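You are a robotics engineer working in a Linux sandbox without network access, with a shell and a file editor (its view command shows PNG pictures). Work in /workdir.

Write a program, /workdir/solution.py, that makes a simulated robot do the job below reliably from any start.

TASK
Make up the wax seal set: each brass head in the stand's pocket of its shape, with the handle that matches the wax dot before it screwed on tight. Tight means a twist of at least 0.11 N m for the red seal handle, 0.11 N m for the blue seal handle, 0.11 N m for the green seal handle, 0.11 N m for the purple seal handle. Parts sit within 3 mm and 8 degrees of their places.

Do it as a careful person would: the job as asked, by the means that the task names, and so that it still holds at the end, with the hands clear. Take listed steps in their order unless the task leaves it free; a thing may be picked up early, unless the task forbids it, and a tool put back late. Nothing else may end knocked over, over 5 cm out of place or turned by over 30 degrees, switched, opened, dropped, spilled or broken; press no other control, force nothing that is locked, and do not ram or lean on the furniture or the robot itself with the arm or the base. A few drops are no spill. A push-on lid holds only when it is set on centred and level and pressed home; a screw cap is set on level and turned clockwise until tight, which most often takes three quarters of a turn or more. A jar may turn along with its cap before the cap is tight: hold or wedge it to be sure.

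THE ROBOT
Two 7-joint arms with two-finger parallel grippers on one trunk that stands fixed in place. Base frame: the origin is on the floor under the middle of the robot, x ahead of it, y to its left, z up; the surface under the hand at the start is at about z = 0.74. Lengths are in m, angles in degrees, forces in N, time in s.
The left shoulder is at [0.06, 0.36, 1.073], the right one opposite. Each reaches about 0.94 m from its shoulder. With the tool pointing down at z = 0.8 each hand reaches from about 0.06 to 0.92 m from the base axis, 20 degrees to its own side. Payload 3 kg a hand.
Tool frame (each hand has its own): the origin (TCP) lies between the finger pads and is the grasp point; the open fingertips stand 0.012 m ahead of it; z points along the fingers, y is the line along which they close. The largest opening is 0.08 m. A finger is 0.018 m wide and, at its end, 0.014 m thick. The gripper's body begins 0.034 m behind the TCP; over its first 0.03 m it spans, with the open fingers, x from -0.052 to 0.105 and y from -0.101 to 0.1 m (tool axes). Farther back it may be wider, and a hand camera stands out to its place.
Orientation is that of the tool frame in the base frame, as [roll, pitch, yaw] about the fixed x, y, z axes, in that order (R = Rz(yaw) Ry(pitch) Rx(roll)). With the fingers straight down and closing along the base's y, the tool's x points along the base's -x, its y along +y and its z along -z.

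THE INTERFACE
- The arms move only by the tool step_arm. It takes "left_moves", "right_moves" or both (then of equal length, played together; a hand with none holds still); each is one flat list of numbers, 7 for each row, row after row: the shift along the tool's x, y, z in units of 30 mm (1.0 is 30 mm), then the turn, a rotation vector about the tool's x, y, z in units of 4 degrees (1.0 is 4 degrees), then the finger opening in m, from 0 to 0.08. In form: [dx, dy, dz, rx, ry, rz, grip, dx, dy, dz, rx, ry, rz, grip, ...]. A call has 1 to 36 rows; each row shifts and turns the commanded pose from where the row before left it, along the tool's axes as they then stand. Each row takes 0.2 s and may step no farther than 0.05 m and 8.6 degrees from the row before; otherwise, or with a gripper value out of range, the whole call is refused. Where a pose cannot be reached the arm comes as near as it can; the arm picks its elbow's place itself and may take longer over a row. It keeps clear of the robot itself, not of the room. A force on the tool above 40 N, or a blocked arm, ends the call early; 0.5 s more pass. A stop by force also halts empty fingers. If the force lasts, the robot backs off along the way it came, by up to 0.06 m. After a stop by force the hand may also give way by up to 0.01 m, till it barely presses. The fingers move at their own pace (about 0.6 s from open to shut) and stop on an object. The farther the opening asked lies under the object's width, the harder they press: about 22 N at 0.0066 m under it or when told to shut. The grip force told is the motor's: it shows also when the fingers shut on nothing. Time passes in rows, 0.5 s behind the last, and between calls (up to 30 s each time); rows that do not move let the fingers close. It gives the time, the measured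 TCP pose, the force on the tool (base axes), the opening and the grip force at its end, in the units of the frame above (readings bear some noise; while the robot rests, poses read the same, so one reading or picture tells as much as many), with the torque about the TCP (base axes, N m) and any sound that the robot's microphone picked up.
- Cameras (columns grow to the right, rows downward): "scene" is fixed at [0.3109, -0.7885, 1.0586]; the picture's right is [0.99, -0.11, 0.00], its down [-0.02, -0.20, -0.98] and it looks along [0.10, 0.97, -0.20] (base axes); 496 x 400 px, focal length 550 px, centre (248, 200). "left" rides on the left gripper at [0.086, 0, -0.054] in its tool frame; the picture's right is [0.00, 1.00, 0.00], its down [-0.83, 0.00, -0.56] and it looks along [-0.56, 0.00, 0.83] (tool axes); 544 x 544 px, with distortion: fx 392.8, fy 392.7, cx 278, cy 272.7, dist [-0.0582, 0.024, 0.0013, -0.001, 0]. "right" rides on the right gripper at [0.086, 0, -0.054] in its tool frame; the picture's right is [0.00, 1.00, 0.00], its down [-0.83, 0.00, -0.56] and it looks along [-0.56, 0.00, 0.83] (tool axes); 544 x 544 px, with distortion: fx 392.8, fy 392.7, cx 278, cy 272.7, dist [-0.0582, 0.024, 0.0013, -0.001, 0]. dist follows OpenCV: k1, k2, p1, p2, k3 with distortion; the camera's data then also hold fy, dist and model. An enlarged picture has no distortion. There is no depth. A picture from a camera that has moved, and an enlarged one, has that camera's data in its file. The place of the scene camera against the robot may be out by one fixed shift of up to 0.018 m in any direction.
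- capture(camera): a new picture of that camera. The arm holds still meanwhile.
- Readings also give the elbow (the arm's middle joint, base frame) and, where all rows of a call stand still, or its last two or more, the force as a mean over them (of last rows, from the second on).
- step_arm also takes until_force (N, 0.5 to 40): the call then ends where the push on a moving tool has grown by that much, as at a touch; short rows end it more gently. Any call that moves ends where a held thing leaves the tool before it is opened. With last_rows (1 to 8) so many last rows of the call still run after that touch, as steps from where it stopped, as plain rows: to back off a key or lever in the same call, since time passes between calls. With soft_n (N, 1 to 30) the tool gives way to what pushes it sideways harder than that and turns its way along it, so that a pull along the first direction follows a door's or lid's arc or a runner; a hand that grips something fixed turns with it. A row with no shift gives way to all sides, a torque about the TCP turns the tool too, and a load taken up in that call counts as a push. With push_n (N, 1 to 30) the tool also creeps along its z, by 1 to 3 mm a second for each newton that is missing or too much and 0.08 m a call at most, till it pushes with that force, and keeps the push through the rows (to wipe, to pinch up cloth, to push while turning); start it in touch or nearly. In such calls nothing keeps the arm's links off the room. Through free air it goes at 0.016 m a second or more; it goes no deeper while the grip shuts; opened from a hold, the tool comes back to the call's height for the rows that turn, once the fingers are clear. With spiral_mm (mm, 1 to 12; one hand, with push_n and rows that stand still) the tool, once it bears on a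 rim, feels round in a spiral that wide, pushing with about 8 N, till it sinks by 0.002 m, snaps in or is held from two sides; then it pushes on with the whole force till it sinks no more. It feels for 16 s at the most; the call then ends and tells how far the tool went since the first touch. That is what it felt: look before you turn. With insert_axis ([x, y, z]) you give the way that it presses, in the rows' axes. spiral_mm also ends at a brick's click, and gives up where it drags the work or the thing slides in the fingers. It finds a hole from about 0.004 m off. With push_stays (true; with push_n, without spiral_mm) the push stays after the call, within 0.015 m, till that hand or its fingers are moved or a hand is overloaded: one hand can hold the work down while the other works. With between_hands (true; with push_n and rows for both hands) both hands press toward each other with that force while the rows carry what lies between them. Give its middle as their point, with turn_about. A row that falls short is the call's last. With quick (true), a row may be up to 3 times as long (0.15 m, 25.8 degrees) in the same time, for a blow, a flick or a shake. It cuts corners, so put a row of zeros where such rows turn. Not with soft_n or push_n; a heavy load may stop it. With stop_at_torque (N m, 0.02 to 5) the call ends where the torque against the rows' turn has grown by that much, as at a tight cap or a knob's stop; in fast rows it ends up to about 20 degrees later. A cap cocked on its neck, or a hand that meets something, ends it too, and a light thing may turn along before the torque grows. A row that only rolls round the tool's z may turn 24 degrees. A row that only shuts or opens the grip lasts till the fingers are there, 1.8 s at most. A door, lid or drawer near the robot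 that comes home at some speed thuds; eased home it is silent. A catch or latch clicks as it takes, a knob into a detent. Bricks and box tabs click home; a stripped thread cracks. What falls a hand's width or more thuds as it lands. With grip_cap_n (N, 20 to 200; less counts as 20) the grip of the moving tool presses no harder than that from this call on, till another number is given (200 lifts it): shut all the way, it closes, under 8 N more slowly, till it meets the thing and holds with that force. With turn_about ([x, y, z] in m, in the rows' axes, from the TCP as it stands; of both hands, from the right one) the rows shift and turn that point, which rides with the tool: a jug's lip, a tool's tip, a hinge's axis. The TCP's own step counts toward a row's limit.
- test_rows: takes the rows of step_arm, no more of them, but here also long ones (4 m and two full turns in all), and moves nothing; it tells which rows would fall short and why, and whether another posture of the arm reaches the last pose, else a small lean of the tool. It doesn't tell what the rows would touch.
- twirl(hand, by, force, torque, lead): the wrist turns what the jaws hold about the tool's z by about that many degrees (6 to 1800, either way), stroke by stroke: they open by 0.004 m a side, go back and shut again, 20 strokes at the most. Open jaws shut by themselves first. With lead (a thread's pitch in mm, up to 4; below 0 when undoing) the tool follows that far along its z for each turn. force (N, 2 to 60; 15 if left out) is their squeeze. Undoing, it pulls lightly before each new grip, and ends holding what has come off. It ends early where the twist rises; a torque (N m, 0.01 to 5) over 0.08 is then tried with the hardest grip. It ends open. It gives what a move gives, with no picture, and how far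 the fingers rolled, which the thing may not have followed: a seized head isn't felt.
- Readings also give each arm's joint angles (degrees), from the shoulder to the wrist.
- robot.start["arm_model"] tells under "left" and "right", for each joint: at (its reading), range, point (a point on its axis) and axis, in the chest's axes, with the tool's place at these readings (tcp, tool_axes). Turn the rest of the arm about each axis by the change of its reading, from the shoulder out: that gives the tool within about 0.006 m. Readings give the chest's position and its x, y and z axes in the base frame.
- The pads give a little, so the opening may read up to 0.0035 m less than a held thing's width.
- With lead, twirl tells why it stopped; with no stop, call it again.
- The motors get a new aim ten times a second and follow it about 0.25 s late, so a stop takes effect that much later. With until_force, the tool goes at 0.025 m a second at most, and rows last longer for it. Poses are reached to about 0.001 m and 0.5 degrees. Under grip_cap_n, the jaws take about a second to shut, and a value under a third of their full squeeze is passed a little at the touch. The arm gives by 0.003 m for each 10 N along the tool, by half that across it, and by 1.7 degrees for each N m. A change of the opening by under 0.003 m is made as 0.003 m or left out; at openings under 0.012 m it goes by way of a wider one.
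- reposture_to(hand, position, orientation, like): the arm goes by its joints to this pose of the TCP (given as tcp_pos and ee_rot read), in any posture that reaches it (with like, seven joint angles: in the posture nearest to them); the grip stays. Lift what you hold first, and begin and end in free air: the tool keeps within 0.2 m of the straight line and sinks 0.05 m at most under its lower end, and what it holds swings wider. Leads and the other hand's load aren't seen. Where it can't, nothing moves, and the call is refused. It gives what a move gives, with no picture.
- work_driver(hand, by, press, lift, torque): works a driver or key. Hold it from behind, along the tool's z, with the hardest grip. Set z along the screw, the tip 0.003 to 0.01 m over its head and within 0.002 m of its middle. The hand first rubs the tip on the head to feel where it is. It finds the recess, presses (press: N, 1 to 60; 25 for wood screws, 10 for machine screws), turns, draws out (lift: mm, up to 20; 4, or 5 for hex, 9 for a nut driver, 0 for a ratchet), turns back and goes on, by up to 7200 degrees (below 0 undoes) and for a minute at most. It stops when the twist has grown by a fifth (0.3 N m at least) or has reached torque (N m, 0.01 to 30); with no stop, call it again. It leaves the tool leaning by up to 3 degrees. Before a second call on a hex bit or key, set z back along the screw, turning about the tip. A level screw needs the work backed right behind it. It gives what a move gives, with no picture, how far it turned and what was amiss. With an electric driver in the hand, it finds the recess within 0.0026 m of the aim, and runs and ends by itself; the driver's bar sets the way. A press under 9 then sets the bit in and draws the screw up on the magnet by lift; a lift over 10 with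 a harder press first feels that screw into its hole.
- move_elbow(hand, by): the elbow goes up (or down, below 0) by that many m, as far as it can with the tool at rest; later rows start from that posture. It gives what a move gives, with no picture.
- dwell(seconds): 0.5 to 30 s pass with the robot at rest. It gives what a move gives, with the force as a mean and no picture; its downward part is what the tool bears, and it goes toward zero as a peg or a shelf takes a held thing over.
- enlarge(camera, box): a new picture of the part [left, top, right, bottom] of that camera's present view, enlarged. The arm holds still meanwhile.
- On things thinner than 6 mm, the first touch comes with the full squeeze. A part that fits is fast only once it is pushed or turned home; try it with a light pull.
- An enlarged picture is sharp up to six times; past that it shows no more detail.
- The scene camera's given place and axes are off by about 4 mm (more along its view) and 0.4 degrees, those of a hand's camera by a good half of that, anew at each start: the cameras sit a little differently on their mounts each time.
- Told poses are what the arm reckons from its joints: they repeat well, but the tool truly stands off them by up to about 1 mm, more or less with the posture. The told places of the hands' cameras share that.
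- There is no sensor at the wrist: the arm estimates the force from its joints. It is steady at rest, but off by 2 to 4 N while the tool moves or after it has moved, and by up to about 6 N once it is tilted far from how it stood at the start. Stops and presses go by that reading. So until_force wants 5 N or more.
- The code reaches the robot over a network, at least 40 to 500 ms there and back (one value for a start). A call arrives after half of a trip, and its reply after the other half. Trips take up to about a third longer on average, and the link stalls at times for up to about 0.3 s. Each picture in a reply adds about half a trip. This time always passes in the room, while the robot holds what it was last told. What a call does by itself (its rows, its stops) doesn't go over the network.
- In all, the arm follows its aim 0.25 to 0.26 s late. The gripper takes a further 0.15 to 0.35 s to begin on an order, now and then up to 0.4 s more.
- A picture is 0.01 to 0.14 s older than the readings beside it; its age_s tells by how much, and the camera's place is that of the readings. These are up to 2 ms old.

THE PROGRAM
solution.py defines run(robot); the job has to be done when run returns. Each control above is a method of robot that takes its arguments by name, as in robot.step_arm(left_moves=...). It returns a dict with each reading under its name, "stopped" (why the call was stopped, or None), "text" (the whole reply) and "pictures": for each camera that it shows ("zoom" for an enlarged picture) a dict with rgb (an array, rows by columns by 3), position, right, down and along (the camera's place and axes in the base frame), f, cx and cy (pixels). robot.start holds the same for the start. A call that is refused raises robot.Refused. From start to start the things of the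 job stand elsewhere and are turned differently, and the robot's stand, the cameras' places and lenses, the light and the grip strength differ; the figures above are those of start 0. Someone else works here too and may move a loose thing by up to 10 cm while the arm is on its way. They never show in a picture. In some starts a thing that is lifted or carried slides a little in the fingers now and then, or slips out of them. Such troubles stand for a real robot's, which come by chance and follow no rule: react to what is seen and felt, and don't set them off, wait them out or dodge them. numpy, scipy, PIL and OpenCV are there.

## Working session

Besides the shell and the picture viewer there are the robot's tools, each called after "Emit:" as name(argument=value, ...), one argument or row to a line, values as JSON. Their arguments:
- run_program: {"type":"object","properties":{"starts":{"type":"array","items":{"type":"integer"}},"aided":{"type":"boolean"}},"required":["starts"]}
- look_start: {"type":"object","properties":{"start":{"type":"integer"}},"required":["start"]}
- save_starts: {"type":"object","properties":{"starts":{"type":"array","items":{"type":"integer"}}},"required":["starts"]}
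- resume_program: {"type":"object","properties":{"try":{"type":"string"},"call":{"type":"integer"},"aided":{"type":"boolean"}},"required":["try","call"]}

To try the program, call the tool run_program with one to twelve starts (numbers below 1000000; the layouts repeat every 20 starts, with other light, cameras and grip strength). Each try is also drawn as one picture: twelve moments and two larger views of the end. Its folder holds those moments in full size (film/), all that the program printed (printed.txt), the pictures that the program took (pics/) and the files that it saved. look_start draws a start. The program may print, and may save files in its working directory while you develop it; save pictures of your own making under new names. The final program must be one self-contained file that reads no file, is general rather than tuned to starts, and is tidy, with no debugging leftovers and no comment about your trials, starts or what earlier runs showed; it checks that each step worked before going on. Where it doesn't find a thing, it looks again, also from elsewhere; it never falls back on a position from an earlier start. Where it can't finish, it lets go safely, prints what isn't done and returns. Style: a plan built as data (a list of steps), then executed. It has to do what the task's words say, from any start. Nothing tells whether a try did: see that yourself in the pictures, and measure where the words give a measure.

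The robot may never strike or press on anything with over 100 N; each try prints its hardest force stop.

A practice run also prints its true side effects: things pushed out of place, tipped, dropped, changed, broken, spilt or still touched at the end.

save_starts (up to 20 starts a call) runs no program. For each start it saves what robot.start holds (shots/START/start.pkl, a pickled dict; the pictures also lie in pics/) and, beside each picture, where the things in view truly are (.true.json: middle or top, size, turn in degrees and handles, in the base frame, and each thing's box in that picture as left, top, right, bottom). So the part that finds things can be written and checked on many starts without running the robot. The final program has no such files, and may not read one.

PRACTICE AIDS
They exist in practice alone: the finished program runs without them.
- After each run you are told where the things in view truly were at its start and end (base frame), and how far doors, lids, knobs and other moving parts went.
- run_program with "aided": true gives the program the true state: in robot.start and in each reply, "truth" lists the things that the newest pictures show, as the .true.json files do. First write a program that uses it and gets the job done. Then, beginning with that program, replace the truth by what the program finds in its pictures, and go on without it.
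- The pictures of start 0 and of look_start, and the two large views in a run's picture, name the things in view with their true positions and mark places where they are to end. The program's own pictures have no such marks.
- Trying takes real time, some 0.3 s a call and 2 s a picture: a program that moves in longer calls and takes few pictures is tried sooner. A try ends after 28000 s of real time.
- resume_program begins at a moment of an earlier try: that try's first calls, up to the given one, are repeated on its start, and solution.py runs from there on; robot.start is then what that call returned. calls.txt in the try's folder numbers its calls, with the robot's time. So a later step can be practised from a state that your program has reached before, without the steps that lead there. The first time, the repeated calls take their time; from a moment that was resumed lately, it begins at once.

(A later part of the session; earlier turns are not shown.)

```bash
cd /workdir && cat src/e_bench.py src/g_job.py dev/wrap.py dev/build.sh
```

```text
# ---------------------------------------------------------------- what is where

SURVEYS = ((520, 0, 1.), (620, 25, 0.8), (450, -25, 0.6))   # the camera's x and yaw, and how strictly colours are taken
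SAFE_HEIGHT, CLUTTER_TOP, FARTHEST = 1000, 772, 880
SURE = 0.75                                                 # the share of an outline that has to be found


def raised(pose, height):
    return shift(z=max(height - pose[2, 3], 0)) @ pose


class Bench:
    """What is known of the table, how to find out more, and where a hand may go."""

    def __init__(self, robot):
        readings = dict(robot.start)
        self.arms = [Arm(robot, hand, readings) for hand in ('right', 'left')]
        self.mat, self.stand = Thing('mat', None), Thing('stand', StandSolid())
        self.heads = {shape: Part(f'{shape} head', head_solid(shape), 'brass', SYMMETRY[shape], HEAD_HOLD, POCKETS[shape])
                      for shape in SHAPES}
        self.handles = {colour: Part(f'{colour} handle', handle_solid(colour), colour, 0, HANDLE_HOLD, shift(z=28.3), 7)
                        for colour in COLOURS}
        self.parts = [*self.handles.values(), *self.heads.values()]
        self.dots, self.pegs = [], {}
        self.retries, self.chance = 0, np.random.default_rng(0)

    def known(self, *but):
        things = [self.stand, *self.parts, *self.dots, *self.pegs.values()]
        return [thing for thing in things if thing.pose is not None and thing not in but]

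    def cloud(self, *but):
        return np.vstack([np.zeros((1, 3))] + [carry(thing.pose, thing.solid.skin) for thing in self.known(*but)])

    def off_mat(self, points):
        return (abs(carry(inv(self.mat.pose), points)[..., :2]) - MAT_SIZE / 2).max(-1)

    def headroom(self, pose, opening):
        """How far the fingers are over the mat or the table, and the rest of the hand over any clutter too."""
        fingers, body = (carry(pose, np.vstack([box(*corners.T) for corners in boxes]))
                         for boxes in (finger_boxes(opening), BODY_BOXES))
        return min((fingers[:, 2] - np.where(self.off_mat(fingers) < 4, MAT, TABLE)).min(),
                   (body[:, 2] - np.where(self.off_mat(body) < 35, MAT + 3, CLUTTER_TOP)).min())

    def is_clear(self, poses, opening, margin, cloud, load=None):
        """Whether the hand, and its load, keep the margin from the cloud of points at all these poses."""
        boxes = finger_boxes(opening) + BODY_BOXES
        if load is not None:
            points = carry(load.local, load.solid.points)
            boxes = boxes + [np.array([points.min(0), points.max(0)])]
        boxes = np.array(boxes) + np.array([[-margin], [margin]])
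        for pose in poses:
            points = carry(inv(pose), cloud)
            points = points[((points > boxes[:, 0].min(0)) & (points < boxes[:, 1].max(0))).all(1)][:, None]
            if ((points > boxes[:, 0]) & (points < boxes[:, 1])).all(2).any():
                return False
        return self.mat.pose is None or all(self.headroom(pose, opening) > 1 for pose in poses)

    def load(self, arm):
        return next((part for part in self.parts if part.on is arm), None)

    def is_parked(self, arm):
        return norm(arm.pose[:3, 3] - arm.rest[:3, 3]) < 50

    def make_way(self, arm):
        for other in self.arms:
            if other is not arm and not self.is_parked(other):
                self.take_route(other, other.rest)

    def travel(self, arm, goal):
        self.make_way(arm)
        self.take_route(arm, goal)

    def take_route(self, arm, goal):
        """Goes to the goal by the lowest way that is clear."""
        load, start = self.load(arm), arm.pose
        cloud = self.cloud(load)
        if load is None:
            arm.grip = 80.
        for height in [*np.arange(min(start[2, 3], goal[2, 3]), SAFE_HEIGHT, 15), SAFE_HEIGHT]:
            up, over = raised(start, height), raised(goal, height)
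            if self.is_clear(arm.path(up, [over], 12, 6), arm.grip, 10, cloud, load):
                break
        arm.go(up, up, over, over, goal, goal, goal, step=45 if load is None else 25)

    def look_from(self, arm, viewpoint, *target):
        viewpoint, cloud = arm.within_reach(viewpoint), self.cloud()
        while viewpoint[2, 3] < SAFE_HEIGHT and not self.is_clear([viewpoint], 80, 15, cloud):
            viewpoint = shift(z=15) @ viewpoint
        self.travel(arm, viewpoint)
        return arm.look(*target)

    def nearest_arm(self, point):
        """The arm to use at a point; the one at work is preferred as long as it has no need to stretch."""
        def effort(arm):
            return max(arm.stretch(tool_pose(point, 0)), 620) + 20 * self.is_parked(arm)
        return min(self.arms, key=effort)

    def survey(self, x, yaw):
        """Pictures of the whole table from above."""
        return [self.look_from(arm, tool_pose((x, y, 1150), yaw, 26, arm.camera_in_tool[:3, 3]))
                for arm in sorted(self.arms, key=self.is_parked) for y in ((-80, -300) if arm.side > 0 else (140, 360))]

    def measure_stand(self, arm, guess):
        """Looks at the stand from all sides, which also shows how the hand's camera sits. Returns the views."""
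        middle = guess[:3, 3]
        views = [self.look_from(arm, tool_pose(middle, arm.heading(middle) + yaw * arm.side, lean, place))
                 for yaw, lean, place in ((-75, 0, (-60, 0, 170)), (0, 22, (-50, 0, 150)),
                                          (85, 0, (-60, 0, 170)), (180, 25, (-50, 0, 150)))]
        mount = arm.mount
        self.stand.put(guess)
        pose, share = fit(self.stand.solid, views, guess, (6, 6, 0.7, 4, 4, 4), self.known(self.stand, *self.dots),
                          slide=12, calibrate=True)
        if share < 0.7:
            arm.mount = mount
            self.stand.lose()
            return []
        self.note_stand(pose)
        return views

    def note_stand(self, pose):
        """The stand lies flat on the mat, unless it hangs over the edge so far that it tips."""
        flat = shift(*pose[:2, 3], MAT + STAND_SIZE[2]) @ turn(z=bearing(pose[:3, 0]))
        self.stand.put(flat if tilt(pose) < 1.2 and abs(pose[2, 3] - flat[2, 3]) < 2 else pose)

    def read_dots(self, views):
        """Gives each head the handle whose colour its wax dot has."""
        tints = []
        for dot in DOTS.values():
            points = carry(self.stand.pose, dot + layer(ngon(12, 4), 0))
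            colours = np.vstack([view.sample(view.project(points)[None])[0][unhidden(view, points, ())] for view in views])
            tints.append([np.median(tint(colours, colour)) for colour in COLOURS])
        for shape, i in zip(DOTS, linear_sum_assignment(tints, maximize=True)[1]):
            self.heads[shape].home = self.stand
            self.handles[COLOURS[i]].home = self.heads[shape]
            self.dots.append(Thing('wax dot', DOT, COLOURS[i]).put(self.stand.pose @ shift(*DOTS[shape]), self.stand))

    def inspect(self, part, place, yaw, radius):
        """Looks at a place from two sides, and notes which part of this kind lies there, if any."""
        arm = self.nearest_arm(place)
        views = [self.look_from(arm, tool_pose(place, arm.heading(place) + yaw + side, 0, (-30, 0, max(915 - place[2], 130))),
                                place, part.radius + radius) for side in (-50, 50)]
        alike = [other for other in self.parts if other.kind == part.kind and not other.at_home] or [part]
        share, found, pose = recognise(alike, views, place, self.known())
        if share < SURE:
            return
        found.note(pose)
        if not found.symmetry and tilt(pose) < 10 and abs(pose[2, 3] - HOLDER) < 4:
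            self.pegs[found] = Thing('peg', PEG).put(shift(*pose[:2, 3], HOLDER))

    def places_to_inspect(self, part, views, strictness):
        z, others = MAT + 13 if part.symmetry else HOLDER + 44, self.known(self.stand, *self.pegs.values())
        points = [patch.point for view in views for patch in patches_of(view, part.kind, z, others, strictness)
                  if patch.point[0] < FARTHEST and patch.area > 250]
        groups = []
        for point in points:
            group = next((group for group in groups if norm(group[0] - point) < 25), None)
            groups.append([point]) if group is None else group.append(point)
        places = [np.median(group, axis=0) for group in groups]
        return sorted(places, key=lambda place: (max(self.off_mat(place), 30), place[1]))

    def lost(self):
        return [part for part in self.parts if part.local is None]

    def search(self, wanted):
        """Finds whatever is lost: first where it was last seen, then all over the table, from more and more sides."""
        if self.stand.pose is not None:
            for part in self.lost():
                if part.local is None and part.last_seen is not None:
                    self.inspect(part, carry(part.last_seen, part.solid.bounds.mean(0)), 0, 30)
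        for x, yaw, strictness in SURVEYS:
            if all(thing.pose is not None for thing in (self.stand, *wanted)):
                return
            views = self.survey(x, yaw)
            if self.stand.pose is None:
                self.mat.put(find_mat(views))
                guess, close_views = find_stand(views), []
                for arm in sorted(self.arms, key=self.is_parked):
                    close_views += self.measure_stand(arm, guess)
                    if self.stand.pose is None:
                        break
                if self.stand.pose is None:
                    continue
                if not self.dots:
                    self.read_dots(close_views)
            for kind in dict.fromkeys(part.kind for part in self.lost()):
                alike = [part for part in self.lost() if part.kind == kind]
                for place in self.places_to_inspect(alike[0], views, strictness)[:8]:
                    if any(part.local is None for part in alike):
                        self.inspect(alike[0], place, 2 * yaw, 25)
        for thing in (self.stand, *wanted):
            if thing.pose is None:
                raise Setback(f'the {thing.name} is nowhere to be seen')

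    def doubt(self, thing):
        """A thing is not where it was; nor, perhaps, is anything else that lies loose."""
        for part in self.parts:
            if part.on is None and part.kind != 'brass' and thing.kind in COLOURS:
                part.lose()
                self.pegs.pop(part, None)
        thing.lose()
        raise Setback(f'the {thing.name} is not where it was')

    def check(self, part, views):
        """Measures a part again where it lies."""
        pose, share = fit(part.solid, views, part.pose, (2, 2, 0.5, 0.4, 0.4, 3), self.known(part), slide=5)
        if share < 0.65 or norm(pose[:3, 3] - part.pose[:3, 3]) > 4:
            self.doubt(part)
        part.note(pose)

    def check_stand(self, views):
        others = self.known(self.stand, *self.dots)
        pose, share = follow(self.stand, views, others, (3, 3, 1.5, 2, 2, 3), (2, 2, 0.5, 0.35, 0.35, 2))
        if share < 0.7:
            self.doubt(self.stand)
        self.note_stand(pose)

    def check_load(self, arm, part, views):
        pose, share = follow(part, views, self.known(part), (1.5, 0.6, 6, 1, 6, 8), (0.6, 0.5, 0.5, 0.6, 0.8, 3), arm.pose)
        if share < 0.6:
            raise Setback(f'the {part.name} has shifted in the fingers')
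        part.put(pose, arm)


# ---------------------------------------------------------------- the job

Step = namedtuple('Step', 'aim action part is_done needs')
TRIES = 6


def make_plan(bench):
    """The heads go in first, as handles would stand in the hand's way. Pockets far off the mat come last: the
    weight in the others keeps the stand down."""
    heads = sorted(bench.heads.values(), key=lambda head: bench.off_mat((bench.stand.pose @ head.seat)[:3, 3]))
    plan = [Step(f'the {head.name} in its pocket', bring_home, head, is_in_place, None) for head in heads]
    for seated in plan[:]:
        handle = next(handle for handle in bench.handles.values() if handle.home is seated.part)
        set_on = Step(f'the {handle.name} on the {seated.part.name}', bring_home, handle, is_in_place, seated)
        plan += [set_on, Step(f'the {handle.name} tight', tighten, handle, is_tight, set_on)]
    return plan


def is_in_place(part):
    return part.at_home


def is_tight(part):
    return part.at_home and part.tight


def attempt(robot, bench, action, *arguments):
    try:
        action(*arguments)
    except (Setback, robot.Refused) as setback:
        print(f'Setback: {setback}.')
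        try:
            recover(bench)
        except (Setback, robot.Refused) as another:
            print(f'Setback: {another}.')


def execute(robot, bench, plan):
    """Works on the first step that is open and can be done, again and again, until none is left."""
    tries = dict.fromkeys(plan, 0)
    while True:
        ready = [step for step in plan if not step.is_done(step.part) and tries[step] < TRIES
                 and (step.needs is None or step.needs.is_done(step.needs.part))]
        if not ready:
            return
        bench.retries = tries[ready[0]]
        tries[ready[0]] += 1
        attempt(robot, bench, ready[0].action, bench, ready[0].part)


def run(robot):
    bench = Bench(robot)
    for _ in range(3):
        if not bench.dots or bench.stand.pose is None:
            attempt(robot, bench, bench.search, bench.parts)
    if bench.dots and bench.stand.pose is not None:
        plan = make_plan(bench)
        execute(robot, bench, plan)
        undone = [step.aim for step in plan if not step.is_done(step.part)]
    else:
        undone = ['all of it, as the stand was not found']
    for arm in bench.arms:
        attempt(robot, bench, bench.take_route, arm, arm.rest)
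    print('Not done: ' + '; '.join(undone) + '.' if undone else 'The seal set is made up.')

# ---- development harness
import pickle as _pk, time as _tm, traceback as _tb
np.set_printoptions(precision=2,suppress=True,linewidth=200)
_TR=[];_ST={'R':None,'t':0}
def _p(*a):
    R=_ST['R'];_TR.append('%4d %4.0f '%(len(R.log)-1,_ST['t'])+' '.join(str(x) for x in a))
class Recorder:
    def __init__(s,robot):
        s._r=robot; s.start=robot.start; s.Refused=robot.Refused; s.log=[('start',{},robot.start)]; s.truth={}; s._see(robot.start)
    def _see(s,r):
        for t in r.get('truth') or []: s.truth[t['name'].replace(' seal','')]=t
        _ST['t']=r.get('time_s',_ST['t'])
    def __getattr__(s,n):
        def f(**k):
            try: r=getattr(s._r,n)(**k)
            except s.Refused as e:
                s.log.append((n,k,str(e))); _p('REFUSED',n,str(e)[:200]); raise
            s._see(r); q=dict(r); q['pictures']={c:{a:b for a,b in p.items() if a!='rgb'} for c,p in r['pictures'].items()}; s.log.append((n,k,q))
            if r.get('stopped'): _p('STOP',str(r['stopped'])[:150])
            if n=='twirl': _p('twirl',round(k['by']),'->',r.get('fingers rolled'),r['text'].split('strokes')[-1].replace('\n',' '),r[k['hand']+'_contact_force'],r[k['hand']+'_opening'])
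            if n=='test_rows' and 'short' in r['text']: _p('test',r['text'][:140])
            return r
        return f
def _err(t):
    T=_ST['R'].truth.get('wax stand' if t.name=='stand' else t.name)
    if T is None or t.pose is None: return ''
    sym=max(t.symmetry,1)
    return 'true-err %s yaw %.0f tilt %s'%((t.middle-np.array(T['centre'])*1e3).round(1),wrap((bearing(t.pose[:3,0])-T['yaw'])*sym)/sym if t.kind not in COLOURS else 0,T['tilt'])
_fit=fit;_SH=[0]
def fit(*a,**k):
    r=_fit(*a,**k);_SH[0]=r[1]
    if k.get('calibrate'): _p('calib %.2f'%r[1],to_six(a[1][0].arm.mount),to_six(r[0]))
    return r
_follow=follow
def follow(t,views,others,loose,tight,frame=None):
    pose,share=_follow(t,views,others,loose,tight,frame);F=shift(*t.middle) if frame is None else frame
    _p('  follow',t.name,'held' if frame is not None else '','%.2f'%share,to_six(inv(F)@pose@inv(t.pose)@F),_err(Thing(t.name,t.solid,t.kind,t.symmetry).put(pose)));return pose,share
_ck=Bench.check
def _c(s,t,v):
    P=t.pose;F=shift(*t.middle)
    try: _ck(s,t,v)
    finally: _p('  check',t.name,'%.2f'%_SH[0],t.pose is not None and to_six(inv(F)@t.pose@inv(P)@F),_err(t),'home' if t.at_home else '')
Bench.check=_c
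_rec=recognise
def recognise(things,views,place,others):
    s,t,p=_rec(things,views,place,others)
    _p('inspect',place.round(),'%.2f'%s,t and (t.name,'tilt %.1f z %.1f'%(tilt(p),p[2,3]),_err(Thing(t.name,t.solid,t.kind,t.symmetry).put(p))));return s,t,p
_cm=choose_move
def choose_move(b,p):
    t0=_tm.process_time();m=_cm(b,p);a=m.arm;k=p.pose@m.grasp;u=m.support.pose@m.seat@m.grasp
    _p('MOVE',p.name,a.hand,'->',m.support.name,'take',k[:3,3].round(),'roll %.0f lean %.0f s %.0f'%(a.split(k)[0],180-tilt(k),a.stretch(k)),'put',u[:3,3].round(),'roll %.0f lean %.0f s %.0f'%(a.split(u)[0],180-tilt(u),a.stretch(u)),'rest %.0f'%tilt(m.support.pose@m.seat),'cpu %.1f'%(_tm.process_time()-t0));return m
_ease=Arm.ease
def _e(s,goal,back,tol,tip=(0,0,0)):
    n=len(_ST['R'].log);_ease(s,goal,back,tol,tip);_p('  ease',len(_ST['R'].log)-n,to_six(shift(*np.negative(tip))@inv(goal)@s.pose@shift(*tip)));_ST['goal']=goal
Arm.ease=_e
_lg=let_go
def let_go(arm,o):
    _p('  let go',to_six(inv(_ST['goal'])@arm.pose),'F',arm.read('contact_force'),'op %.1f'%arm.opening);_lg(arm,o)
_tl=thread_left
def thread_left(b,a,h):
    g=_tl(b,a,h);_p('  gap %.2f share %.2f'%(g,_SH[0]),to_six(h.local),'head',to_six(inv(h.home.seat)@h.home.local),_err(h));return g
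_print=print
class _Enough(Exception): pass
_LIMIT=2
def print(*a):
    _p(*a);_print(*[str(x)[:110] for x in a]);_ST['n']=_ST.get('n',0)+1
    if _ST['n']>_LIMIT and a[0].startswith('Setback'): raise _Enough()
_run=run
def run(robot):
    R=_ST['R']=Recorder(robot);_TR.clear()
    try: _run(R)
    except _Enough: pass
    except Exception: _TR.append(_tb.format_exc());raise
    finally:
        _print('t',_ST['t'],'calls',len(R.log))
        if not _ST.get('offline'): _pk.dump(R.log,open('log.pkl','wb'));open('trace.txt','w').write('\n'.join(_TR)+'\n')
#!/bin/bash
cd /workdir; if [ "$1" = final ]; then cat src/*.py > solution.py; else cat src/*.py dev/wrap.py > solution.py; fi; python3 -c "import ast;ast.parse(open('solution.py').read())"
```

```bash
cd /workdir && cat src/f_moves.py; cat dev/replay.py dev/data.py dev/t2.py dev/edit.py
```

```text
# ---------------------------------------------------------------- choosing how to move a part

# `grasp` is the tool's pose in the part's frame, `seat` the part's pose at the end in the frame of the `support`.
Move = namedtuple('Move', 'part arm grasp opening support seat')
APPROACH, HOVER, LONGEST_STRETCH = 50, 40, 790


def strain(arm, pose):
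    """How awkward a pose is for an arm (infinite: out of its range)."""
    stretch, roll = arm.stretch(pose), abs(arm.split(pose)[0])
    if stretch > LONGEST_STRETCH or roll > 145:
        return np.inf
    backwards = max(-pose[:3, 2] @ unit((pose[:3, 3] - arm.shoulder) * [1, 1, 0]), 0)
    return (max(stretch - 680, 0) / 40) ** 2 + (roll / 100) ** 2 + 8 * backwards ** 2 + 6 * abs(pose[2, 1])


def grasps_along(part):
    height, opening = part.hold.along
    return [(shift(z=height) @ turn(z=spin) @ DOWN, opening) for spin in range(0, 360, 15)]


def grasps_across(bench, part):
    """Grasps of a lying part, with the fingers closing level and as deep as the table allows."""
    (height, opening), grasps = part.hold.across, []
    for flip, lean in product((0, 180), range(-30, 51, 10)):
        takes = [tool_pose(carry(part.pose, (0, 0, height)), bearing(part.pose[:3, 2]) + flip, lean, (0, 0, short))
                 for short in np.arange(0, 8.5, 0.5)]
        take = next((take for take in takes if bench.headroom(take, opening) > 1.5), None)
        if take is not None:
            grasps.append((inv(part.pose) @ take, opening))
    return grasps


def free_spots(bench, part):
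    """Places on the mat that lie free, within reach of both hands and not far from the part; the best first."""
    own = np.stack(np.meshgrid(*[np.arange(45 - half, half - 44, 24) for half in MAT_SIZE / 2]), -1).reshape(-1, 2)
    spots = carry(bench.mat.pose, layer(own, 0))
    room = cKDTree(bench.cloud(part)[:, :2]).query(spots[:, :2])[0]
    stretch = np.max([norm((spots - arm.shoulder)[:, :2], axis=1) for arm in bench.arms], axis=0)
    costs = 3 * np.maximum(75 - room, 0) + np.maximum(stretch - 690, 0) + 0.1 * norm(spots - part.middle, axis=1)
    best = []
    for i in np.argsort(costs):
        if room[i] > 30 and len(best) < 5 and all(norm(spots[i] - spot) > 50 for spot in best):
            best.append(spots[i])
    return best


def moves_home(bench, part, arm):
    """Moves that take a part straight to its place, each with its cost."""
    spins = range(0, 360, 360 // (part.symmetry or 24))
    for grasp, opening in grasps_along(part) * int(tilt(part.pose) < 50):
        taking = strain(arm, part.pose @ grasp)
        for spin in spins if taking < np.inf else ():
            seat = part.seat @ turn(z=spin)
            put = part.home.pose @ seat @ grasp
            view = 1.5 * (put[:3, 0] @ bench.stand.pose[:3, 0]) ** 2
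            turning = abs(arm.split(put)[1] - arm.split(part.pose @ grasp)[1]) / 200
            yield taking + strain(arm, put) + view + turning, Move(part, arm, grasp, opening, part.home, seat)


def moves_aside(bench, part, arm, grasps):
    """Moves that stand a part upright on the mat, or failing that bring it nearer, each with its cost."""
    spots = free_spots(bench, part)
    for grasp, opening in grasps:
        taking, axis = strain(arm, part.pose @ grasp), inv(grasp)[:3, 2]
        upright = np.degrees(np.arctan2(axis[0], -axis[2]))
        lean = np.clip(upright, *part.hold.leans)
        if abs(upright - lean) > part.hold.slack:
            up = inv(part.pose @ grasp)[:3, 2]
            lean, taking = np.degrees(np.arctan2(up[0], -up[2])), taking + 30
        taking += (min(abs(upright - lean), 30) / 12) ** 2
        for (rank, spot), yaw in product(enumerate(spots), range(0, 360, 20)) if taking < np.inf else ():
            put = tool_pose(spot, yaw, lean, carry(inv(grasp), (0, 0, part.hold.across[0])))
            lowest = carry(put @ inv(grasp), part.solid.points)[:, 2].min()
            put = shift(z=MAT - lowest) @ put
            put = shift(z=np.clip(1.5 - bench.headroom(put, opening), 0, 6)) @ put
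            cost = taking + strain(arm, put) + 0.4 * rank
            yield cost, Move(part, arm, grasp, opening, bench.mat, inv(bench.mat.pose) @ put @ inv(grasp))


def best_move(bench, part, options):
    """The cheapest of the moves that touches nothing and that its arm can reach, or None."""
    cloud, verdicts = bench.cloud(part), {}

    def works(move, pose):
        key = move.arm, pose.round().tobytes()
        if key not in verdicts:
            way = [pose @ shift(z=-back) for back in (0, 12, 25, APPROACH)] + [shift(z=up) @ pose for up in (15, HOVER)]
            verdicts[key] = bench.is_clear(way, move.opening, 2, cloud)
            if verdicts[key]:
                bench.make_way(move.arm)
                verdicts[key] = move.arm.reaches(way[3], pose, way[-1])
        return verdicts[key]

    variety = min(bench.retries, 2)
    options = [(cost + 0.5 * bench.is_parked(move.arm) + variety * bench.chance.random(), move)
               for cost, move in options if cost < np.inf]
    for _, move in sorted(options, key=lambda option: option[0]):
        if (part.on is move.arm or works(move, part.pose @ move.grasp)) and works(move, move.support.pose @ move.seat @ move.grasp):
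            return move
    return None


def choose_move(bench, part):
    """A move to the part's place or, if no hand can do that in one go, to a better place on the mat."""
    move = best_move(bench, part, [option for arm in bench.arms for option in moves_home(bench, part, arm)])
    if move is None:
        grasps = grasps_along(part) * int(tilt(part.pose) < 50) + grasps_across(bench, part) * int(tilt(part.pose) > 20)
        move = best_move(bench, part, [option for arm in bench.arms for option in moves_aside(bench, part, arm, grasps)])
    if move is None:
        part.lose()
        raise Setback(f'no hand can get at the {part.name}')
    return move


# ---------------------------------------------------------------- handling the parts

def close_in(bench, arm, part, grasp, opening):
    """Brings the open fingers round a part, after a last look at it."""
    bench.travel(arm, part.pose @ grasp @ shift(z=-APPROACH))
    bench.check(part, [arm.look(part.middle, part.radius + 15)])
    arm.set_grip(opening)
    take = part.pose @ grasp
    arm.ease(take, -take[:3, 2], 0.6)


def let_go(arm, opening):
    arm.set_grip(opening)
    arm.go(arm.pose @ shift(z=-15), step=4)
    arm.go(arm.pose @ shift(z=15 - APPROACH), step=15)
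    arm.set_grip(80)


def pick(bench, move):
    part, arm = move.part, move.arm
    close_in(bench, arm, part, move.grasp, move.opening)
    arm.set_grip(0)
    part.put(part.pose, arm).tight = False
    if not 3 < arm.opening < move.opening - 6:
        raise Setback(f'the fingers did not close on the {part.name}')
    arm.go(shift(z=14) @ arm.pose, shift(z=14) @ arm.pose, step=4)
    arm.go(shift(z=HOVER - 14) @ arm.pose, step=10)


def line_up(bench, move):
    """With the part held over its seat, measures both. Returns the tool's pose with the part seated."""
    part, arm, support = move.part, move.arm, move.support
    views = [arm.look(), arm.look((part.middle + (support.pose @ move.seat)[:3, 3]) / 2, part.radius + 25)]
    bench.check_load(arm, part, views)
    if support is not bench.mat:
        bench.check_stand(views)
    if isinstance(support, Part):
        bench.check(support, views)
        if not support.at_home:
            raise Setback(f'the {support.name} is out of its pocket')
    goal = support.pose @ move.seat @ inv(part.local)
    if support is not bench.mat and not bench.is_clear([goal], move.opening, 0, bench.cloud(part)):
        raise Setback(f'the {part.name} has turned in the fingers')
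    return goal


def lower(bench, move, aside):
    """Lowers the part onto its seat, aiming aside along the tool's x. Returns how far short of it the part stopped."""
    goal, up = line_up(bench, move) @ shift(x=aside), move.support.pose[:3, 2]
    clear = 2 + (POCKET_DEPTH if move.support is bench.stand else 1.5)
    move.arm.ease(shift(*up * clear) @ goal, up, 2 if move.support is bench.mat else 0.3, move.part.local[:3, 3])
    way = (move.arm.pose[:3, 3] - goal[:3, 3]) @ up
    move.arm.move(shift(*-up * (way + 0.2)) @ move.arm.pose, step=2, until_force=7)
    return (move.arm.pose[:3, 3] - goal[:3, 3]) @ up


def place(bench, move):
    """Carries the part over its seat and lowers it. A head that meets the rim of its pocket is lifted for a new try."""
    part, arm, support = move.part, move.arm, move.support
    bench.travel(arm, support.pose @ shift(z=HOVER) @ move.seat @ inv(part.local))
    for aside in 0, 0, 0.8, -0.8:
        short = lower(bench, move, aside)
        if support is not bench.stand or short < POCKET_DEPTH / 2:
            break
        arm.go(*[shift(z=HOVER - short) @ arm.pose] * 3, step=8)
    else:
        raise Setback(f'the {part.name} would not go into its pocket')
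    part.note(part.pose)
    let_go(arm, move.opening)
    if support is bench.mat:
        part.lose()
    elif support is bench.stand:
        views = [arm.look(), arm.look(part.middle, part.radius + 15)]
        bench.check_stand(views)
        bench.check(part, views)
    else:
        thread_left(bench, arm, part)


def bring_home(bench, part):
    bench.search([part, part.home])
    if not part.at_home:
        move = choose_move(bench, part)
        pick(bench, move)
        place(bench, move)


def thread_left(bench, arm, handle):
    """Looks at a handle on its head from where the hand is. Returns the gap between the two."""
    head = handle.home
    views = [arm.look(), arm.look(handle.middle - 10 * UP, handle.radius + 25)]
    bench.check_stand(views)
    bench.check(head, views)
    pose, share = fit(handle.solid, views, handle.pose, (0.3, 0.3, 4, 0.5, 0.5, 0.1), bench.known(handle), slide=7)
    if share < 0.65:
        bench.doubt(handle)
    handle.note(pose)
    if not (handle.at_home and head.at_home):
        raise Setback(f'the {handle.name} or its head has come out of place')
    return handle.local[2, 3] - COLLAR_TOP


def tighten(bench, handle):
    """Turns a handle until it is down on its head and the twist is reached. The pocket holds the head still."""
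    bench.search([handle, handle.home])
    handle.note(handle.pose)
    arm = bench.nearest_arm(handle.middle)
    grasp = min((shift(z=8) @ grasp for grasp, _ in grasps_along(handle)),
                key=lambda grasp: (arm.split(handle.pose @ grasp)[0] / 100) ** 2
                + ((handle.pose @ grasp)[:3, 0] @ bench.stand.pose[:3, 0]) ** 2)
    bench.travel(arm, handle.pose @ grasp @ shift(z=-APPROACH))
    to_turn = 360 * (thread_left(bench, arm, handle) / PITCH + 1.5)
    arm.set_grip(handle.hold.along[1])
    start, turned, firm = handle.pose @ grasp, 0, False
    while turned < to_turn - 20 and not firm:
        take = start @ shift(z=PITCH * turned / 360)
        if turned == 0:
            arm.ease(take, -take[:3, 2], 0.4)
        else:
            arm.go(take, until_force=9)
        rolled, firm = arm.twirl(min(to_turn - turned, 720))
        turned += max(rolled, 90)
    handle.put(handle.pose @ shift(z=-min(PITCH * turned / 360, handle.local[2, 3] - COLLAR_TOP)), handle.home)
    let_go(arm, arm.grip)
    bench.travel(arm, handle.pose @ grasp @ shift(z=-APPROACH))
    gap = thread_left(bench, arm, handle)
    handle.tight = firm and gap < 1
    if not handle.tight:
        raise Setback(f'the {handle.name} is not tight yet, {gap:.1f} mm of thread are left')


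def recover(bench):
    """Puts down whatever a hand still holds, and takes the hands out of the way of the things."""
    for arm in bench.arms:
        part = bench.load(arm)
        if part is not None and arm.opening > 3:
            try:
                arm.go(shift(z=20) @ arm.pose, step=5)
                opening = arm.opening + 12
                move = best_move(bench, part, moves_aside(bench, part, arm, [(inv(part.local), opening)]))
                if move is not None:
                    bench.travel(arm, shift(z=HOVER) @ bench.mat.pose @ move.seat @ move.grasp)
                lowest = carry(part.pose, part.solid.points)[:, 2].min()
                arm.move(shift(z=MAT - lowest) @ arm.pose, step=5, until_force=7)
            except Setback as setback:
                print(f'While putting down the {part.name}: {setback}.')
        if part is not None:
            part.lose()
        if not bench.is_parked(arm):
            arm.set_grip(min(max(arm.grip, arm.opening + 12 * (arm.grip == 0)), 80))
            arm.move(arm.pose @ shift(z=-APPROACH * (arm.pose[2, 3] < 900)), step=8)
"""Replays a recorded run with that run's own solution.py, and stores the arguments of each follow/recognise call."""
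import sys,glob,pickle,types,copy,os,re
import numpy as np,cv2
class Done(BaseException): pass
class Fake:
    class Refused(Exception): pass
    def __init__(s,d):
        s.log=pickle.load(open(d+'/log.pkl','rb'));s.start=s.log[0][2];s.i=0
        s.pics=sorted(glob.glob(d+'/pics/*_zoom.png'),key=lambda f:int(os.path.basename(f).split('_')[0]));s.k=0
    def __getattr__(s,n):
        def f(**k):
            s.i+=1
            if s.i>=len(s.log): raise Done()
            m,_,r=s.log[s.i]
            if m!=n: print('diverged at',s.i,m,n);raise Done()
            if isinstance(r,str): raise s.Refused(r)
            r=copy.deepcopy(r)
            if n=='enlarge': r['pictures']['zoom']['rgb']=cv2.imread(s.pics[s.k])[...,::-1].copy();r['pictures']['zoom']['file']=s.pics[s.k];s.k+=1
            return r
        return f
def freeze(t): return (t.name,t.kind,None if t.pose is None else t.pose.copy())
def replay(d):
    M=types.ModuleType('M');exec(compile(open(d+'/solution.py').read(),d+'/solution.py','exec'),M.__dict__);M._ST['offline']=True;M._print=lambda *a:None
    rb=Fake(d);cases=[];vi=M.View.__init__
    def init(s,p,a): vi(s,p,a);s.pic={k:v for k,v in p.items() if k!='rgb'};s.op=a.opening;s.tool=a.pose
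    M.View.__init__=init
    def vs(views): return [(v.pic,v.arm.hand,v.arm.mount.copy(),v.op,v.tool) for v in views]
    def tr(): return copy.deepcopy(M._ST['R'].truth)
    fo,re_,fi=M.follow,M.recognise,M.fit
    def follow(t,views,others,*a,**k):
        r=fo(t,views,others,*a,**k);cases.append(dict(fn='follow',call=rb.i,thing=freeze(t),views=vs(views),others=[freeze(o) for o in others],args=a,kw=k,out=r,truth=tr()));return r
    def recognise(things,views,place,others):
        r=re_(things,views,place,others);cases.append(dict(fn='recognise',call=rb.i,things=[t.name for t in things],views=vs(views),place=place,others=[freeze(o) for o in others],out=(r[0],r[1] and r[1].name,r[2]),truth=tr()));return r
    def fit(solid,views,guess,*a,**k):
        v=vs(views);r=fi(solid,views,guess,*a,**k)
        if k.get('calibrate'): cases.append(dict(fn='calib',call=rb.i,views=v,guess=guess,out=r,truth=tr()))
        return r
    M.follow,M.recognise,M.fit=follow,recognise,fit
    try: M.run(rb)
    except Done: pass
    pickle.dump(cases,open(d+'/cases.pkl','wb'));return M,cases
if __name__=='__main__':
    for d in sys.argv[1:]: M,c=replay(d);print(d,len(c),len(M._TR))
import sys,glob,pickle,types; sys.path.insert(0,'/workdir/dev')
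from mont import mont
import numpy as np,cv2
np.set_printoptions(precision=2,suppress=True,linewidth=200)
S=types.ModuleType('S'); exec(compile(''.join(open(f).read() for f in sorted(glob.glob('/workdir/src/*.py'))),'/tmp/sol.py','exec'),S.__dict__)
open('/tmp/sol.py','w').write(''.join(open(f).read() for f in sorted(glob.glob('/workdir/src/*.py'))))
def sets(): return sorted(glob.glob('/workdir/runs/01[12]_start*'),key=lambda s:int(s.split('start')[1]))
def load(d):
    log=pickle.load(open(d+'/log.pkl','rb'));tags,truth=pickle.load(open(d+'/tags.pkl','rb'))
    rb=types.SimpleNamespace(start=log[0][2]);arms={h:S.Arm(rb,h,dict(rb.start)) for h in('left','right')};V={}
    for tag,i,h,T,op in tags:
        v=S.View(log[i][2]['pictures']['zoom'],arms[h]);v.tool=T;v.opening=op;v.fingers=S.Thing('f',S.Solid([S.box(*c.T) for c in S.finger_boxes(op)])).put(T);v.raw=log[i][2]['pictures']['zoom']['rgb'];V.setdefault(tag.replace(' seal',''),[]).append(v)
    return V,{k.replace(' seal',''):t for k,t in truth.items()},arms

_SOL={}
def thing(f):
    n,kind,P=f;w=n.split()[0]
    if n not in _SOL: _SOL[n]=S.StandSolid() if n=='stand' else S.DOT if n=='wax dot' else S.PEG if n=='peg' else S.head_solid(w) if 'head' in n else S.handle_solid(w)
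    return S.Thing(n,_SOL[n],kind,S.SYMMETRY.get(w,0)).put(P)
def views(c,arm=None):
    out=[]
    for pic,hand,mount,op,tool in c['views']:
        arm=arm or types.SimpleNamespace(hand=hand,mount=mount.copy());arm.opening=op;arm.pose=tool
        v=S.View(dict(pic,rgb=cv2.imread(pic['file'])[...,::-1]),arm);v.tool=tool;out.append(v)
    return out
def cases(pat):
    out=[]
    for d in sorted(glob.glob('/workdir/runs/'+pat)):
        for c in pickle.load(open(d+'/cases.pkl','rb')): c['run']=d.split('/')[-1];out.append(c)
    return out
def draw(v,items,others=(),gain=1):
    im=(v.rgb*gain).clip(0,255).astype(np.uint8).copy()
    for (solid,P),col in zip(items,((255,0,255),(0,255,0),(0,255,255))):
        p,n,m=S.visible_outline(solid,v,P,others)
        for q in v.project(S.carry(P,p)): cv2.circle(im,tuple(np.round(q*16).astype(int)),12,col,-1,cv2.LINE_AA,4)
    return im
from data import *
import time,sys
def draw(v,solid,P,others=()):
    im=v.rgb.clip(0,255).astype(np.uint8);p,n,m=S.visible_outline(solid,v,P,others)
    for q in v.project(S.carry(P,p)): cv2.circle(im,tuple(np.round(q).astype(int)),1,(255,0,255),-1)
    return im
if __name__=='__main__':
  ims=[];rng=np.random.default_rng(int(sys.argv[1]));aug=int(sys.argv[1])>0
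  H=[S.Thing(s,S.head_solid(s),'brass',S.SYMMETRY[s]) for s in S.SHAPES];N={c:S.Thing(c,S.handle_solid(c),c) for c in S.COLOURS}
  for d in sets():
    V,T,A=load(d)
    if aug:
        G={h:np.exp(rng.uniform(-.09,.09,3)+rng.uniform(-.4,.35)) for h in A}
        for k in V:
            for v in V[k]: v.rgb=np.minimum(v.rgb*G[v.arm.hand],255).astype(np.float32)
    P=S.find_stand(V['survey']);M=S.find_mat(V['survey'])
    def err(P,t,m=360): return np.r_[P[:2,3]-np.array(t['centre'][:2])*1e3,(S.bearing(P[:3,0])-t['yaw']+m/2)%m-m/2]
    out=['%d,%d'%(abs(err(M,T['beige project mat'],180)).max(),abs(err(P,T['wax stand'])).max())]
    for h,a in A.items(): Q,s=S.fit(S.StandSolid(),[v for v in V['stand'] if v.arm is a],P,(6,6,.7,4,4,4),slide=12,calibrate=True);out.append('%.2f'%s)
    stand=S.Thing('stand',S.StandSolid()).put(Q)
    C={k:np.array(t['centre'])*1e3 for k,t in T.items() if k.endswith(' head') or k.endswith(' handle')}
    for k in sorted(C,key=lambda k:k[-3:]):
        vs=V[k];head=k.endswith('head');kind='brass' if head else k.split()[0];t0=time.time()
        ps=[p for v in V['survey'] for p in S.patches_of(v,kind,762 if head else 805,[]) if S.norm((p.point-C[k])[:2])<25]
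        s,t,p=S.recognise(H if head else [N[kind]],vs,C[k],[stand])
        if t is None: out.append('NONE '+k);continue
        e=S.carry(p,(0,0,15 if head else 39.5))-C[k]
        out.append('%s%s%s %.2f'%('' if ps else 'NOBLOB','' if t.name==k.split()[0] and S.norm(e)<2.6 and abs(S.tilt(p)-T[k]['tilt'])<2.5 else '!!!!',t.name[:3],s))
        if s<.8 : ims+=[draw(v,t.solid,p,[stand]) for v in vs]
    print(d[-2:],' '.join(out))
  if ims: mont(ims[:18],6,'../v/a.png',310)
def edit(p,*pairs):
    p='/workdir/'+p;s=open(p).read()
    for a,b in pairs:
        if isinstance(a,tuple):
            i=s.index(a[0]);j=s.index(a[1],i) if a[1] else len(s);s=s[:i]+b+s[j:]
        else:
            assert s.count(a)==1,(p,a,s.count(a));s=s.replace(a,b)
    open(p,'w').write(s)
```

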